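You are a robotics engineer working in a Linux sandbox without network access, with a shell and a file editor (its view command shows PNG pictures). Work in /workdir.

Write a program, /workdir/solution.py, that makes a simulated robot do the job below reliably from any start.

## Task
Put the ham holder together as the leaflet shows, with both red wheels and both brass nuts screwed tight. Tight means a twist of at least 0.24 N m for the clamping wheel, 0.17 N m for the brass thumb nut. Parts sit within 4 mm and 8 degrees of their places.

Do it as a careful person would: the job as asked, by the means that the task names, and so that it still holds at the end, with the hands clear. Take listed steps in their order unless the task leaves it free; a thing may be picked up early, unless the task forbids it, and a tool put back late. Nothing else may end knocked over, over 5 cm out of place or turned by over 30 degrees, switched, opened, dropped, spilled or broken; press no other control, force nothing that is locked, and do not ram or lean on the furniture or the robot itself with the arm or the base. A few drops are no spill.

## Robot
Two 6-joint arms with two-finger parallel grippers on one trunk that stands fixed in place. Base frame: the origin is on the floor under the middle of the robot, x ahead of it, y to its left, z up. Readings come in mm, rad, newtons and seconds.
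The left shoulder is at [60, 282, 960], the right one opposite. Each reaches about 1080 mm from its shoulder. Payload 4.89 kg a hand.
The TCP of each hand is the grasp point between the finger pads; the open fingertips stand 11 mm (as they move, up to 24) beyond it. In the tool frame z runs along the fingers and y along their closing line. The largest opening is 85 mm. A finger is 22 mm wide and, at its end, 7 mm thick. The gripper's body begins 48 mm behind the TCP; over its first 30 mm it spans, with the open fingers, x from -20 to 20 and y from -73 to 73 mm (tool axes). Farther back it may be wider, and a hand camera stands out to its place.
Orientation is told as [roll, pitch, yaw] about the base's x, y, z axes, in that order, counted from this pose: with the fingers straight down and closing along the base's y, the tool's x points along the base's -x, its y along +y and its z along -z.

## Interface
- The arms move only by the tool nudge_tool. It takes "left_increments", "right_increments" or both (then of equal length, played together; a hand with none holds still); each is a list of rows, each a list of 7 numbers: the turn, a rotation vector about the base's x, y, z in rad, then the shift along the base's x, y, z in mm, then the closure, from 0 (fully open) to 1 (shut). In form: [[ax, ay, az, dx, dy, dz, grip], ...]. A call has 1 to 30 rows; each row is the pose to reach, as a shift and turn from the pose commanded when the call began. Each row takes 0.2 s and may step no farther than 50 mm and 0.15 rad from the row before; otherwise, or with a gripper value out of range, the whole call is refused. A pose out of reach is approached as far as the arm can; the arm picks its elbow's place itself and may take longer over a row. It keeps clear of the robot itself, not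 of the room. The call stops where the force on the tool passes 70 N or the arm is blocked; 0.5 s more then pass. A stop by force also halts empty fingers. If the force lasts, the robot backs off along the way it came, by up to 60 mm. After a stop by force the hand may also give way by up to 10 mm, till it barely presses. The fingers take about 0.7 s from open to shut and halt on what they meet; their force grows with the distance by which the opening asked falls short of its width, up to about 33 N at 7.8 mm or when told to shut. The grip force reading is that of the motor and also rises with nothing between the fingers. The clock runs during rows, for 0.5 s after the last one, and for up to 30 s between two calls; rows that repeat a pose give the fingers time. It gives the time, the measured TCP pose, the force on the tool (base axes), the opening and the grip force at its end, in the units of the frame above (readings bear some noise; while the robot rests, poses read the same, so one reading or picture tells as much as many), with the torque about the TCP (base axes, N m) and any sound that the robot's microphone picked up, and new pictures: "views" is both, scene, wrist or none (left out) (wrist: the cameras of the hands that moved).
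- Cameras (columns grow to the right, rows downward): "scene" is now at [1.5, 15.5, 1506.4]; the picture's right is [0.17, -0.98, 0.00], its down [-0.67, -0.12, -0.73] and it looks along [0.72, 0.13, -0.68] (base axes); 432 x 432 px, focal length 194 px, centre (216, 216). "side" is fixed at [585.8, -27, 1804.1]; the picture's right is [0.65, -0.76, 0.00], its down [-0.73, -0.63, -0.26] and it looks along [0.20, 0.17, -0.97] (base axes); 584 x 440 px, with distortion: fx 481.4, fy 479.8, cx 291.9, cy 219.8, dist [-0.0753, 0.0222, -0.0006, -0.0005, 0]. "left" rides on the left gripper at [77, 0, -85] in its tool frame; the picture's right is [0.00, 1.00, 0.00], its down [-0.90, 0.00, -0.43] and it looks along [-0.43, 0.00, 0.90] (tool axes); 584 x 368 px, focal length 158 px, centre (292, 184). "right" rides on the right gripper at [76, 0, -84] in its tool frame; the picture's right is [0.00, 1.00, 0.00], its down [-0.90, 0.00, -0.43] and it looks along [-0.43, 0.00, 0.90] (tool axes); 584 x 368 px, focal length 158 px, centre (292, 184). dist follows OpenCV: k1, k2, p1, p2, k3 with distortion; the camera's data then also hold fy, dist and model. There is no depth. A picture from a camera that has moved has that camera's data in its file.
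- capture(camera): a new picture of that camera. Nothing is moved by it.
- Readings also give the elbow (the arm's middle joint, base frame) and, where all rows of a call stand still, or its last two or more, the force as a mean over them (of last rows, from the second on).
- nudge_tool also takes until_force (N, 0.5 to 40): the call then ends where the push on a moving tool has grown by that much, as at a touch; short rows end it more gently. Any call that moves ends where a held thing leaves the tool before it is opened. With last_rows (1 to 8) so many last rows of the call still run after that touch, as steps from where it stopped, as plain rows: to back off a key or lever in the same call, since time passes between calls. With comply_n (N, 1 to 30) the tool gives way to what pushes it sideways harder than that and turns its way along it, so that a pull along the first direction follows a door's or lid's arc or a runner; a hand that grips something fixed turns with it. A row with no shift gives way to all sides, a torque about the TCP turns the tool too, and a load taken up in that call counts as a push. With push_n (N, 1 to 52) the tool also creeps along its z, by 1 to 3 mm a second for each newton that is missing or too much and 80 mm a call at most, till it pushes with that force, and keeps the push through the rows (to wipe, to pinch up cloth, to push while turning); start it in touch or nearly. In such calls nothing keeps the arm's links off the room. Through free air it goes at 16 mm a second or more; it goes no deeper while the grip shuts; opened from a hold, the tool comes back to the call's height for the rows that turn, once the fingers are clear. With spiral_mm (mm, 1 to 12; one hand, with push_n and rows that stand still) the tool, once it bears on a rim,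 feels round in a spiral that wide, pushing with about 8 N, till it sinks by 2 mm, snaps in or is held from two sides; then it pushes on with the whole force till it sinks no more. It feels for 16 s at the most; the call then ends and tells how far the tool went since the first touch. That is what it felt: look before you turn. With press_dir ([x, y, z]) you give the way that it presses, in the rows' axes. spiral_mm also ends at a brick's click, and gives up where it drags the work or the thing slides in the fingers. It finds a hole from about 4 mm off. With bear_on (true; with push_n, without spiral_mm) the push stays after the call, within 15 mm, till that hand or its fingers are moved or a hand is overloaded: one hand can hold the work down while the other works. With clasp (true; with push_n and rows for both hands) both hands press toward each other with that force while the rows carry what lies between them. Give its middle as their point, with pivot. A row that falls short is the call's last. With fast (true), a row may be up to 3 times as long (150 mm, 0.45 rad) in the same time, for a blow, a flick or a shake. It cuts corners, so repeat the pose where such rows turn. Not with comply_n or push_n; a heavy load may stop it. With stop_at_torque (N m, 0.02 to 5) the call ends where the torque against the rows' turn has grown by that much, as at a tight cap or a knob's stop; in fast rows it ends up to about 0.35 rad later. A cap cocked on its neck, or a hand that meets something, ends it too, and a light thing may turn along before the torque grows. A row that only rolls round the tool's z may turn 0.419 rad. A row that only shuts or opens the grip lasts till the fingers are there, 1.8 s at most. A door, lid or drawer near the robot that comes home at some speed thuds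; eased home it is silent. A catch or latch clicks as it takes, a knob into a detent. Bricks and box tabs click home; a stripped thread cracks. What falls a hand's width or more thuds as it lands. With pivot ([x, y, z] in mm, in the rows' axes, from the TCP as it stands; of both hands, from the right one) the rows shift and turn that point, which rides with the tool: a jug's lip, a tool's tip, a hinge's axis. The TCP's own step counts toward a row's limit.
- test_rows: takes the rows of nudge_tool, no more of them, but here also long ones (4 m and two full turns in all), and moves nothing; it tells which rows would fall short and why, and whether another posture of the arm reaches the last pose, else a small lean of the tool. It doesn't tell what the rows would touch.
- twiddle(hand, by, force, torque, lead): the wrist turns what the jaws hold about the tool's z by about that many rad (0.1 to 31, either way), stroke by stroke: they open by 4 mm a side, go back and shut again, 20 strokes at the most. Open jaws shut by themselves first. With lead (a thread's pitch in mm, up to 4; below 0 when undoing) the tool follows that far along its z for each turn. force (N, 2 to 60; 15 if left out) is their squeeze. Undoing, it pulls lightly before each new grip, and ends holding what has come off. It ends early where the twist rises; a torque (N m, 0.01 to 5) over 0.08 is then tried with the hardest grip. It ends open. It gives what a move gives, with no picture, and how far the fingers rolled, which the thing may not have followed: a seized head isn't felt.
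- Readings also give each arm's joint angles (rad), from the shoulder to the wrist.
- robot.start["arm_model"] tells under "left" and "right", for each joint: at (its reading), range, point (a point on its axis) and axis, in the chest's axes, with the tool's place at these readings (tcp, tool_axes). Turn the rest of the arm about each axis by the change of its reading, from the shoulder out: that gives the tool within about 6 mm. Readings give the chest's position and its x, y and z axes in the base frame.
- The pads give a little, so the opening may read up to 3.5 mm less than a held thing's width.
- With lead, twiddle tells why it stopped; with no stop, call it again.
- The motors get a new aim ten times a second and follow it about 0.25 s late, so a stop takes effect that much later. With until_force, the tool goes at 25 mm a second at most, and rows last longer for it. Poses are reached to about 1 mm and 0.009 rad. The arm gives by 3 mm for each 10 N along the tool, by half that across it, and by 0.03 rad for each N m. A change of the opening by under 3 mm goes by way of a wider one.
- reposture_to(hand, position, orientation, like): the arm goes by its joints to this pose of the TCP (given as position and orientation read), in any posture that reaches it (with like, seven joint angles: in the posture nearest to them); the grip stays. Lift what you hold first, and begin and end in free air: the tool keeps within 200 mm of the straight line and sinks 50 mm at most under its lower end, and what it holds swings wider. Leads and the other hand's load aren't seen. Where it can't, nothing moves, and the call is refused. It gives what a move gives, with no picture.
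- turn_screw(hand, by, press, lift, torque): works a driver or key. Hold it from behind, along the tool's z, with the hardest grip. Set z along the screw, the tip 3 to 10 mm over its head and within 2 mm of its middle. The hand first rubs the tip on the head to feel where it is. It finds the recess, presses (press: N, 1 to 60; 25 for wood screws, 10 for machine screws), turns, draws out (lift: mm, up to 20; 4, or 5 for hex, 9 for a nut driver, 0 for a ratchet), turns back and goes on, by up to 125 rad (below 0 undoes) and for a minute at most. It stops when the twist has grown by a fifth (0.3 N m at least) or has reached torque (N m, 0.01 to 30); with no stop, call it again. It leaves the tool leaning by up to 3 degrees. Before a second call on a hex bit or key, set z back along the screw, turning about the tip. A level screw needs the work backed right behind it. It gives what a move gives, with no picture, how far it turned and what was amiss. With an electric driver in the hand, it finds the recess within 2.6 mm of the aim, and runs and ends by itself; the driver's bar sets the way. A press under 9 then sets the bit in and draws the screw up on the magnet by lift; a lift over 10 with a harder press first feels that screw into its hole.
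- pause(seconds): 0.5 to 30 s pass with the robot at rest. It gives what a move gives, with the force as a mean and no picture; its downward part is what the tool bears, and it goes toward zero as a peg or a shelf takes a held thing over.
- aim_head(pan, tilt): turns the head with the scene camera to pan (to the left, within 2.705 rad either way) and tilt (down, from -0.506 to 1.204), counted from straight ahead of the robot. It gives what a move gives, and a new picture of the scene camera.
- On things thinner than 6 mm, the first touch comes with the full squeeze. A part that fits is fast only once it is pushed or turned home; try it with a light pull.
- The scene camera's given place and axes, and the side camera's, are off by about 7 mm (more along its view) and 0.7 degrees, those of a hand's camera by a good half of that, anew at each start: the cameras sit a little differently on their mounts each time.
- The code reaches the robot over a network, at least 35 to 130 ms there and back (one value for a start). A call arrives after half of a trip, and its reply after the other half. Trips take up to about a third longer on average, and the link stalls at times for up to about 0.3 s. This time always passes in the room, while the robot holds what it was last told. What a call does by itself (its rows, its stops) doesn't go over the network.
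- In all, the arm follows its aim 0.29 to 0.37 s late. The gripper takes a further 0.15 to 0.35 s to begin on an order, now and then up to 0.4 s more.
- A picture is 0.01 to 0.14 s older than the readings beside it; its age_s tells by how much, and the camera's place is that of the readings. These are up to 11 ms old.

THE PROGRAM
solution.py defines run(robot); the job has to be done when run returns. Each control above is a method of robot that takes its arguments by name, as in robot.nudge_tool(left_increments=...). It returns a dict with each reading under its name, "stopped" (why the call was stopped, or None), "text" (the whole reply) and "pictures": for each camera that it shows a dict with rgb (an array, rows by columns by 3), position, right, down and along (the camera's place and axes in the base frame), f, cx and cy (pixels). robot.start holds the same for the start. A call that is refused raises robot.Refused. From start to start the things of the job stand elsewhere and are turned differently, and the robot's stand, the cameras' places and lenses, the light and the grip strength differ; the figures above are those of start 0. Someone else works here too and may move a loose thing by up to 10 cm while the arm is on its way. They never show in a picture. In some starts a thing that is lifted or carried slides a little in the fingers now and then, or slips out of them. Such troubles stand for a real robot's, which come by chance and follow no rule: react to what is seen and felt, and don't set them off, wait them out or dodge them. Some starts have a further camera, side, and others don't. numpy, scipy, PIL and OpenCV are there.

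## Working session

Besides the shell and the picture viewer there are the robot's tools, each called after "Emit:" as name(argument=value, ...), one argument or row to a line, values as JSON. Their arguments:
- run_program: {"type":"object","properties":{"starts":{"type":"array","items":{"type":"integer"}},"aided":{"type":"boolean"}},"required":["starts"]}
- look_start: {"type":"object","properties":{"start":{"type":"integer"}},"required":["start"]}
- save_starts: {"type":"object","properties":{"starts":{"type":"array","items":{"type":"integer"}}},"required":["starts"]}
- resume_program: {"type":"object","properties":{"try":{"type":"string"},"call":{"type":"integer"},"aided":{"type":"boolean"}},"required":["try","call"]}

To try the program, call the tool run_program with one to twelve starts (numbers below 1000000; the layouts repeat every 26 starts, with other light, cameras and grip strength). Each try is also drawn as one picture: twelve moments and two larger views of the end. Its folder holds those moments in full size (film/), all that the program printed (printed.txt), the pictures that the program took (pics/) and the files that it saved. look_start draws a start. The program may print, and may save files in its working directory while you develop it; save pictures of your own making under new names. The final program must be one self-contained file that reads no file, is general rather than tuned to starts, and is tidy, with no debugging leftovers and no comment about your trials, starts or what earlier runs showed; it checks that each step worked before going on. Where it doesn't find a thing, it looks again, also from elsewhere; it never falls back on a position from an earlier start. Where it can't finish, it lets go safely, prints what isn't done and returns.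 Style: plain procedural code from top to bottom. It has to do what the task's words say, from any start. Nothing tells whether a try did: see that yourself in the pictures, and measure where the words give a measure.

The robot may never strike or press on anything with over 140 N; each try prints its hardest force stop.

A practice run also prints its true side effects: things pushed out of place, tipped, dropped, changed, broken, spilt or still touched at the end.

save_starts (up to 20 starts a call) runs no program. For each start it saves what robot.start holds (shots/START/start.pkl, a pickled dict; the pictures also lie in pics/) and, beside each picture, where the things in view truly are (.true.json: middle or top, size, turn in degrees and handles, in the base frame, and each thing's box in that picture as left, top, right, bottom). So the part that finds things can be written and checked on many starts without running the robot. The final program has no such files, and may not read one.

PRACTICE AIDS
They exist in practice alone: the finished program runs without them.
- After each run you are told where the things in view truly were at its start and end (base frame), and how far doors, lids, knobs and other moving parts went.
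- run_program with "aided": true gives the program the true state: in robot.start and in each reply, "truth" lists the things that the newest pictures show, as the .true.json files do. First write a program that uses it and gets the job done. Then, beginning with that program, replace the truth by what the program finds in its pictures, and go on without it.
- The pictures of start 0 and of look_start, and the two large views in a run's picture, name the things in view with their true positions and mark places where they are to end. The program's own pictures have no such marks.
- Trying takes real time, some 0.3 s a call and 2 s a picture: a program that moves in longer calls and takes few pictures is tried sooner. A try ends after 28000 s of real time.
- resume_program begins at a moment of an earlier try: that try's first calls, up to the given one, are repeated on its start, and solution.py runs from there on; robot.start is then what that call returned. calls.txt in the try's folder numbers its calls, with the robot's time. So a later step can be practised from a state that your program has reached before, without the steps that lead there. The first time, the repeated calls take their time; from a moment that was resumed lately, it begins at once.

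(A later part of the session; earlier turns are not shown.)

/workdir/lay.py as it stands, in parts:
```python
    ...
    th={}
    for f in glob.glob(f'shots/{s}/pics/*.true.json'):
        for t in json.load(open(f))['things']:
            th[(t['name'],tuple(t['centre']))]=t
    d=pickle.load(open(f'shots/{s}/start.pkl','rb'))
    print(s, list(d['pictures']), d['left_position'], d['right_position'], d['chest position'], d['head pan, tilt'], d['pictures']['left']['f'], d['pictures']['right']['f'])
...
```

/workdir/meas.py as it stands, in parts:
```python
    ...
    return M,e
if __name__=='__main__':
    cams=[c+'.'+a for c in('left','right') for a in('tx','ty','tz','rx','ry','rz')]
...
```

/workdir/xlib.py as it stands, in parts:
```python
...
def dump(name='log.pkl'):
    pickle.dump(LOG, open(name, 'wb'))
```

```bash
cd /workdir; cut -c1-420 $(ls -d runs/* | tail -1)/printed.txt | grep -v '^right\|^chest\|^head\|elbow\|joint'
```

```text
left move [700. 640. 950.] err [1.  0.2 0.9] rot [-0.002  0.     0.   ] F [0.4, 0.5, -0.1] gap 85.3 0.0 None t 2.7
pause 3.8 [700.9, 639.8, 950.4] [0.0, 0.0, 0.0] [-0.2, 0.0, -0.5] 85.3 0.0 None
pause 4.9 [700.9, 639.8, 950.4] [0.0, 0.0, 0.0] [0.4, 0.8, 0.4] 85.3 0.1 None
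pause 6.0 [700.8, 639.8, 950.4] [0.0, 0.0, 0.0] [0.5, -1.3, -0.1] 85.3 0.0 None
left move [720. 660. 850.] err [-1.3  1.2 -0.4] rot [-0.003  0.003 -0.003] F [-0.2, 0.1, 0.0] gap 85.3 0.0 None t 9.1
pause 10.2 [718.8, 661.2, 849.6] [-0.003, -0.003, -1.571] [-0.2, 0.0, 0.3] 85.3 0.1 None
pause 11.2 [718.8, 661.2, 849.6] [-0.003, -0.003, -1.571] [0.0, 0.0, 0.4] 85.3 0.0 None
pause 12.3 [718.8, 661.2, 849.6] [-0.003, -0.003, -1.571] [-0.4, -0.1, -0.8] 85.3 0.0 None
step 0.2 13.4 [718.8, 661.2, 849.6] [-0.003, -0.003, -1.571] [0.4, 0.4, -0.5] 85.3 0.0 None
step 0.2 14.6 [718.8, 661.2, 849.6] [-0.003, -0.003, -1.571] [-0.8, -0.1, 0.0] 85.3 0.0 None
step 0.2 15.7 [719.8, 661.2, 849.6] [-0.003, -0.003, -1.571] [0.3, 0.1, 0.1] 85.3 0.0 None
step 0.2 16.8 [719.8, 661.3, 849.7] [-0.003, -0.003, -1.571] [-0.5, -0.4, -0.6] 85.3 0.0 None
step -0.2 17.9 [719.8, 661.3, 849.7] [-0.003, -0.003, -1.571] [-0.2, -0.6, 0.4] 85.3 0.1 None
step -0.2 19.0 [718.9, 661.1, 849.7] [-0.003, -0.003, -1.571] [0.7, 0.8, -0.6] 85.3 0.0 None
step -0.2 20.1 [718.9, 661.1, 849.6] [-0.003, -0.003, -1.571] [0.7, -0.1, -0.4] 85.3 0.1 None
step 0.5 21.2 [720.0, 661.2, 849.6] [-0.003, -0.003, -1.571] [-0.9, -0.2, 0.8] 85.3 0.0 None
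step 0.5 22.3 [720.8, 661.4, 849.6] [-0.003, -0.003, -1.571] [0.6, -0.4, 1.1] 85.3 0.0 None
step -0.5 23.4 [719.9, 661.2, 849.8] [-0.003, -0.003, -1.571] [0.2, 0.6, -0.2] 85.3 0.0 None
step -0.5 24.6 [720.0, 660.4, 849.4] [-0.003, -0.003, -1.571] [-0.5, 0.1, -0.1] 85.3 0.0 None
step 1 25.7 [720.9, 660.4, 849.7] [-0.003, -0.003, -1.571] [0.4, -1.2, 0.2] 85.3 0.1 None
step -1 26.8 [719.9, 660.2, 849.8] [-0.003, -0.003, -1.571] [-0.4, 0.2, -0.7] 85.3 0.0 None
step 0 27.9 [719.9, 660.2, 849.7] [-0.003, -0.003, -1.571] [0.0, 0.8, -0.5] 85.3 0.2 None
step 0 29.0 [719.9, 660.2, 849.7] [-0.003, -0.003, -1.571] [-0.5, -0.6, 0.1] 85.3 0.0 None
turn 0.002 30.1 [719.9, 660.2, 849.7] [-0.003, -0.003, -1.571] [0.0, -0.6, 0.2] 85.3 0.0 None
turn 0.002 31.2 [719.9, 660.1, 849.8] [-0.005, 0.005, -1.571] [0.6, 0.5, -0.5] 85.3 0.0 None
turn -0.004 32.3 [719.8, 660.2, 849.8] [-0.004, -0.003, -1.571] [-0.1, -0.6, -0.7] 85.3 0.2 None
turn 0.004 33.4 [719.9, 660.1, 849.8] [-0.005, 0.005, -1.571] [-0.4, -0.4, 0.0] 85.3 0.0 None
down 10 35.2 [718.7, 661.1, 839.3] [-0.005, 0.005, -1.569] [-1.1, 0.2, -0.4] 85.3 0.1 None
down 10 36.9 [720.1, 661.2, 829.5] [-0.005, 0.005, -1.569] [0.8, 0.1, -0.5] 85.3 0.0 None
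down 10 38.6 [718.9, 660.7, 819.9] [-0.005, 0.005, -1.571] [-0.5, -0.4, -0.2] 85.3 0.1 None
down 10 40.3 [719.5, 660.9, 810.0] [-0.005, 0.005, -1.569] [-0.3, 0.6, 0.1] 85.3 0.0 None
down 10 42.0 [718.7, 660.9, 800.6] [-0.005, 0.005, -1.571] [0.1, -0.6, 0.9] 85.3 0.0 None
grip 0.0 43.1 [718.6, 660.8, 800.6] [-0.005, 0.005, -1.571] [-0.4, 0.0, -0.2] 85.3 0.1 None
touch 49.0 [719.2, 660.2, 751.2] [-0.004, 0.003, -1.571] [-0.3, -0.1, 0.7] 85.3 0.3 stopped in row 27 (left hand): the force on the tool changed by as much as was asked; the commanded pose now lies on the row's line, as far along as the tool got
time_s: 49.0
left_position: [719.2, 660.2, 751.2]
left_orientation: [-0.004, 0.003, -1.571]
left_ft_force: [-0.3, -0.1, 0.7]
left_torque: [-0.03, -0.04, 0.0]
left_finger_gap: 85.3
left_grip_force: 0.3
stopped in row 27 (left hand): the force on the tool changed by as much as was asked; the commanded pose now lies on the row's line, as far along as the tool got
pause 50.1 [719.3, 660.2, 751.2] [-0.004, 0.005, -1.571] [-0.5, -0.1, 0.4] 85.3 0.0 None
up 20 51.2 [719.2, 659.9, 770.8] [-0.005, 0.005, -1.571] [0.4, -0.1, -0.5] 85.3 0.0 None
grip 0.2 52.7 [719.2, 659.9, 770.9] [-0.005, 0.005, -1.571] [0.2, 0.5, -0.4] 68.2 0.1 None
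touch 55.1 [719.2, 660.2, 756.8] [-0.004, 0.005, -1.571] [0.2, 0.0, 0.2] 68.2 0.2 stopped in row 9 (left hand): the force on the tool changed by as much as was asked; the commanded pose now lies on the row's line, as far along as the tool got
pause 56.2 [719.3, 660.2, 756.8] [-0.004, 0.005, -1.571] [0.0, -0.1, 0.4] 68.2 0.1 None
up 20 57.3 [719.3, 661.4, 777.0] [-0.005, 0.005, -1.571] [-0.9, 0.7, 0.1] 68.2 0.1 None
grip 0.4 58.8 [719.3, 661.4, 777.1] [-0.005, 0.005, -1.571] [-0.4, 0.9, 0.2] 51.4 0.0 None
touch 61.4 [719.3, 661.0, 760.8] [-0.004, 0.003, -1.571] [0.5, -0.8, 1.1] 51.4 0.0 stopped in row 10 (left hand): the force on the tool changed by as much as was asked; the commanded pose now lies on the row's line, as far along as the tool got
pause 62.5 [719.3, 661.0, 760.9] [-0.005, 0.005, -1.571] [-0.4, -0.8, 0.6] 51.4 0.0 None
up 20 63.6 [719.5, 659.3, 781.0] [-0.005, 0.005, -1.571] [0.4, 0.9, 0.0] 51.4 0.1 None
grip 0.55 65.1 [719.5, 659.2, 781.0] [-0.005, 0.005, -1.571] [0.3, -0.3, 0.5] 38.5 0.1 None
touch 67.9 [719.5, 660.5, 762.8] [-0.004, 0.005, -1.571] [-0.6, 0.3, -0.1] 38.5 0.0 stopped in row 11 (left hand): the force on the tool changed by as much as was asked; the commanded pose now lies on the row's line, as far along as the tool got
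pause 69.0 [719.6, 660.4, 762.8] [-0.005, 0.005, -1.571] [-0.6, -1.1, 0.5] 38.5 0.0 None
up 20 70.1 [719.4, 660.4, 782.1] [-0.005, 0.005, -1.571] [-1.0, -0.4, 0.6] 38.5 0.1 None
grip 0.7 71.6 [719.3, 660.4, 782.0] [-0.005, 0.005, -1.571] [0.9, -0.6, -0.1] 25.1 0.1 None
touch 74.6 [719.1, 659.6, 764.0] [-0.005, 0.005, -1.571] [0.5, 0.4, 0.9] 25.1 0.1 stopped in row 12 (left hand): the force on the tool changed by as much as was asked; the commanded pose now lies on the row's line, as far along as the tool got
pause 75.6 [719.0, 660.6, 763.9] [-0.005, 0.005, -1.571] [-0.2, -0.1, -0.5] 25.1 0.1 None
up 20 76.8 [719.3, 660.5, 783.9] [-0.004, 0.005, -1.571] [-0.4, -0.1, 0.7] 25.1 0.0 None
grip 0.85 78.3 [719.4, 659.7, 783.7] [-0.004, 0.005, -1.571] [-0.2, -0.4, -0.8] 12.4 0.0 None
touch 81.2 [719.1, 660.6, 764.4] [-0.004, 0.005, -1.571] [-0.2, -0.3, 1.1] 12.4 0.2 stopped in row 12 (left hand): the force on the tool changed by as much as was asked; the commanded pose now lies on the row's line, as far along as the tool got
pause 82.3 [719.2, 660.7, 764.5] [-0.004, 0.005, -1.571] [0.4, 0.4, -0.1] 12.4 0.0 None
up 20 83.4 [720.5, 660.3, 784.2] [-0.004, 0.005, -1.571] [-0.7, -0.2, 0.2] 12.4 0.1 None
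grip 1.0 84.9 [719.3, 660.1, 784.2] [-0.004, 0.005, -1.571] [0.5, -0.4, 0.5] 0.0 23.9 None
touch 88.0 [719.5, 661.4, 764.0] [-0.005, 0.005, -1.571] [0.0, 0.9, 0.0] 0.0 24.0 stopped in row 13 (left hand): the force on the tool changed by as much as was asked; the commanded pose now lies on the row's line, as far along as the tool got
pause 89.1 [719.5, 661.4, 764.0] [-0.004, 0.005, -1.571] [0.5, -0.8, -0.5] 0.0 23.7 None
up 20 90.2 [719.5, 661.4, 783.0] [-0.004, 0.005, -1.571] [0.0, -1.0, 0.8] 0.0 24.0 None
near 92.7 [719.4, 661.3, 766.4] [-0.004, 0.005, -1.571] [0.4, 0.2, -0.5] 0.0 24.4 None
push 95.4 [719.3, 661.1, 763.9] [-0.004, 0.003, -1.571] [-1.9, -0.4, 8.6] 0.0 23.9 None
time_s: 95.4
left_position: [719.3, 661.1, 763.9]
left_orientation: [-0.004, 0.003, -1.571]
left_ft_force: [-1.9, -0.4, 8.6]
left_mean force: [-1.67, -0.49, 7.15]
left_torque: [-0.08, 0.04, -0.05]
left_finger_gap: 0.0
left_grip_force: 23.9
up 20 96.5 [719.2, 661.2, 779.9] [-0.004, 0.005, -1.571] [0.8, 0.8, 0.6] 0.0 24.2 None
```

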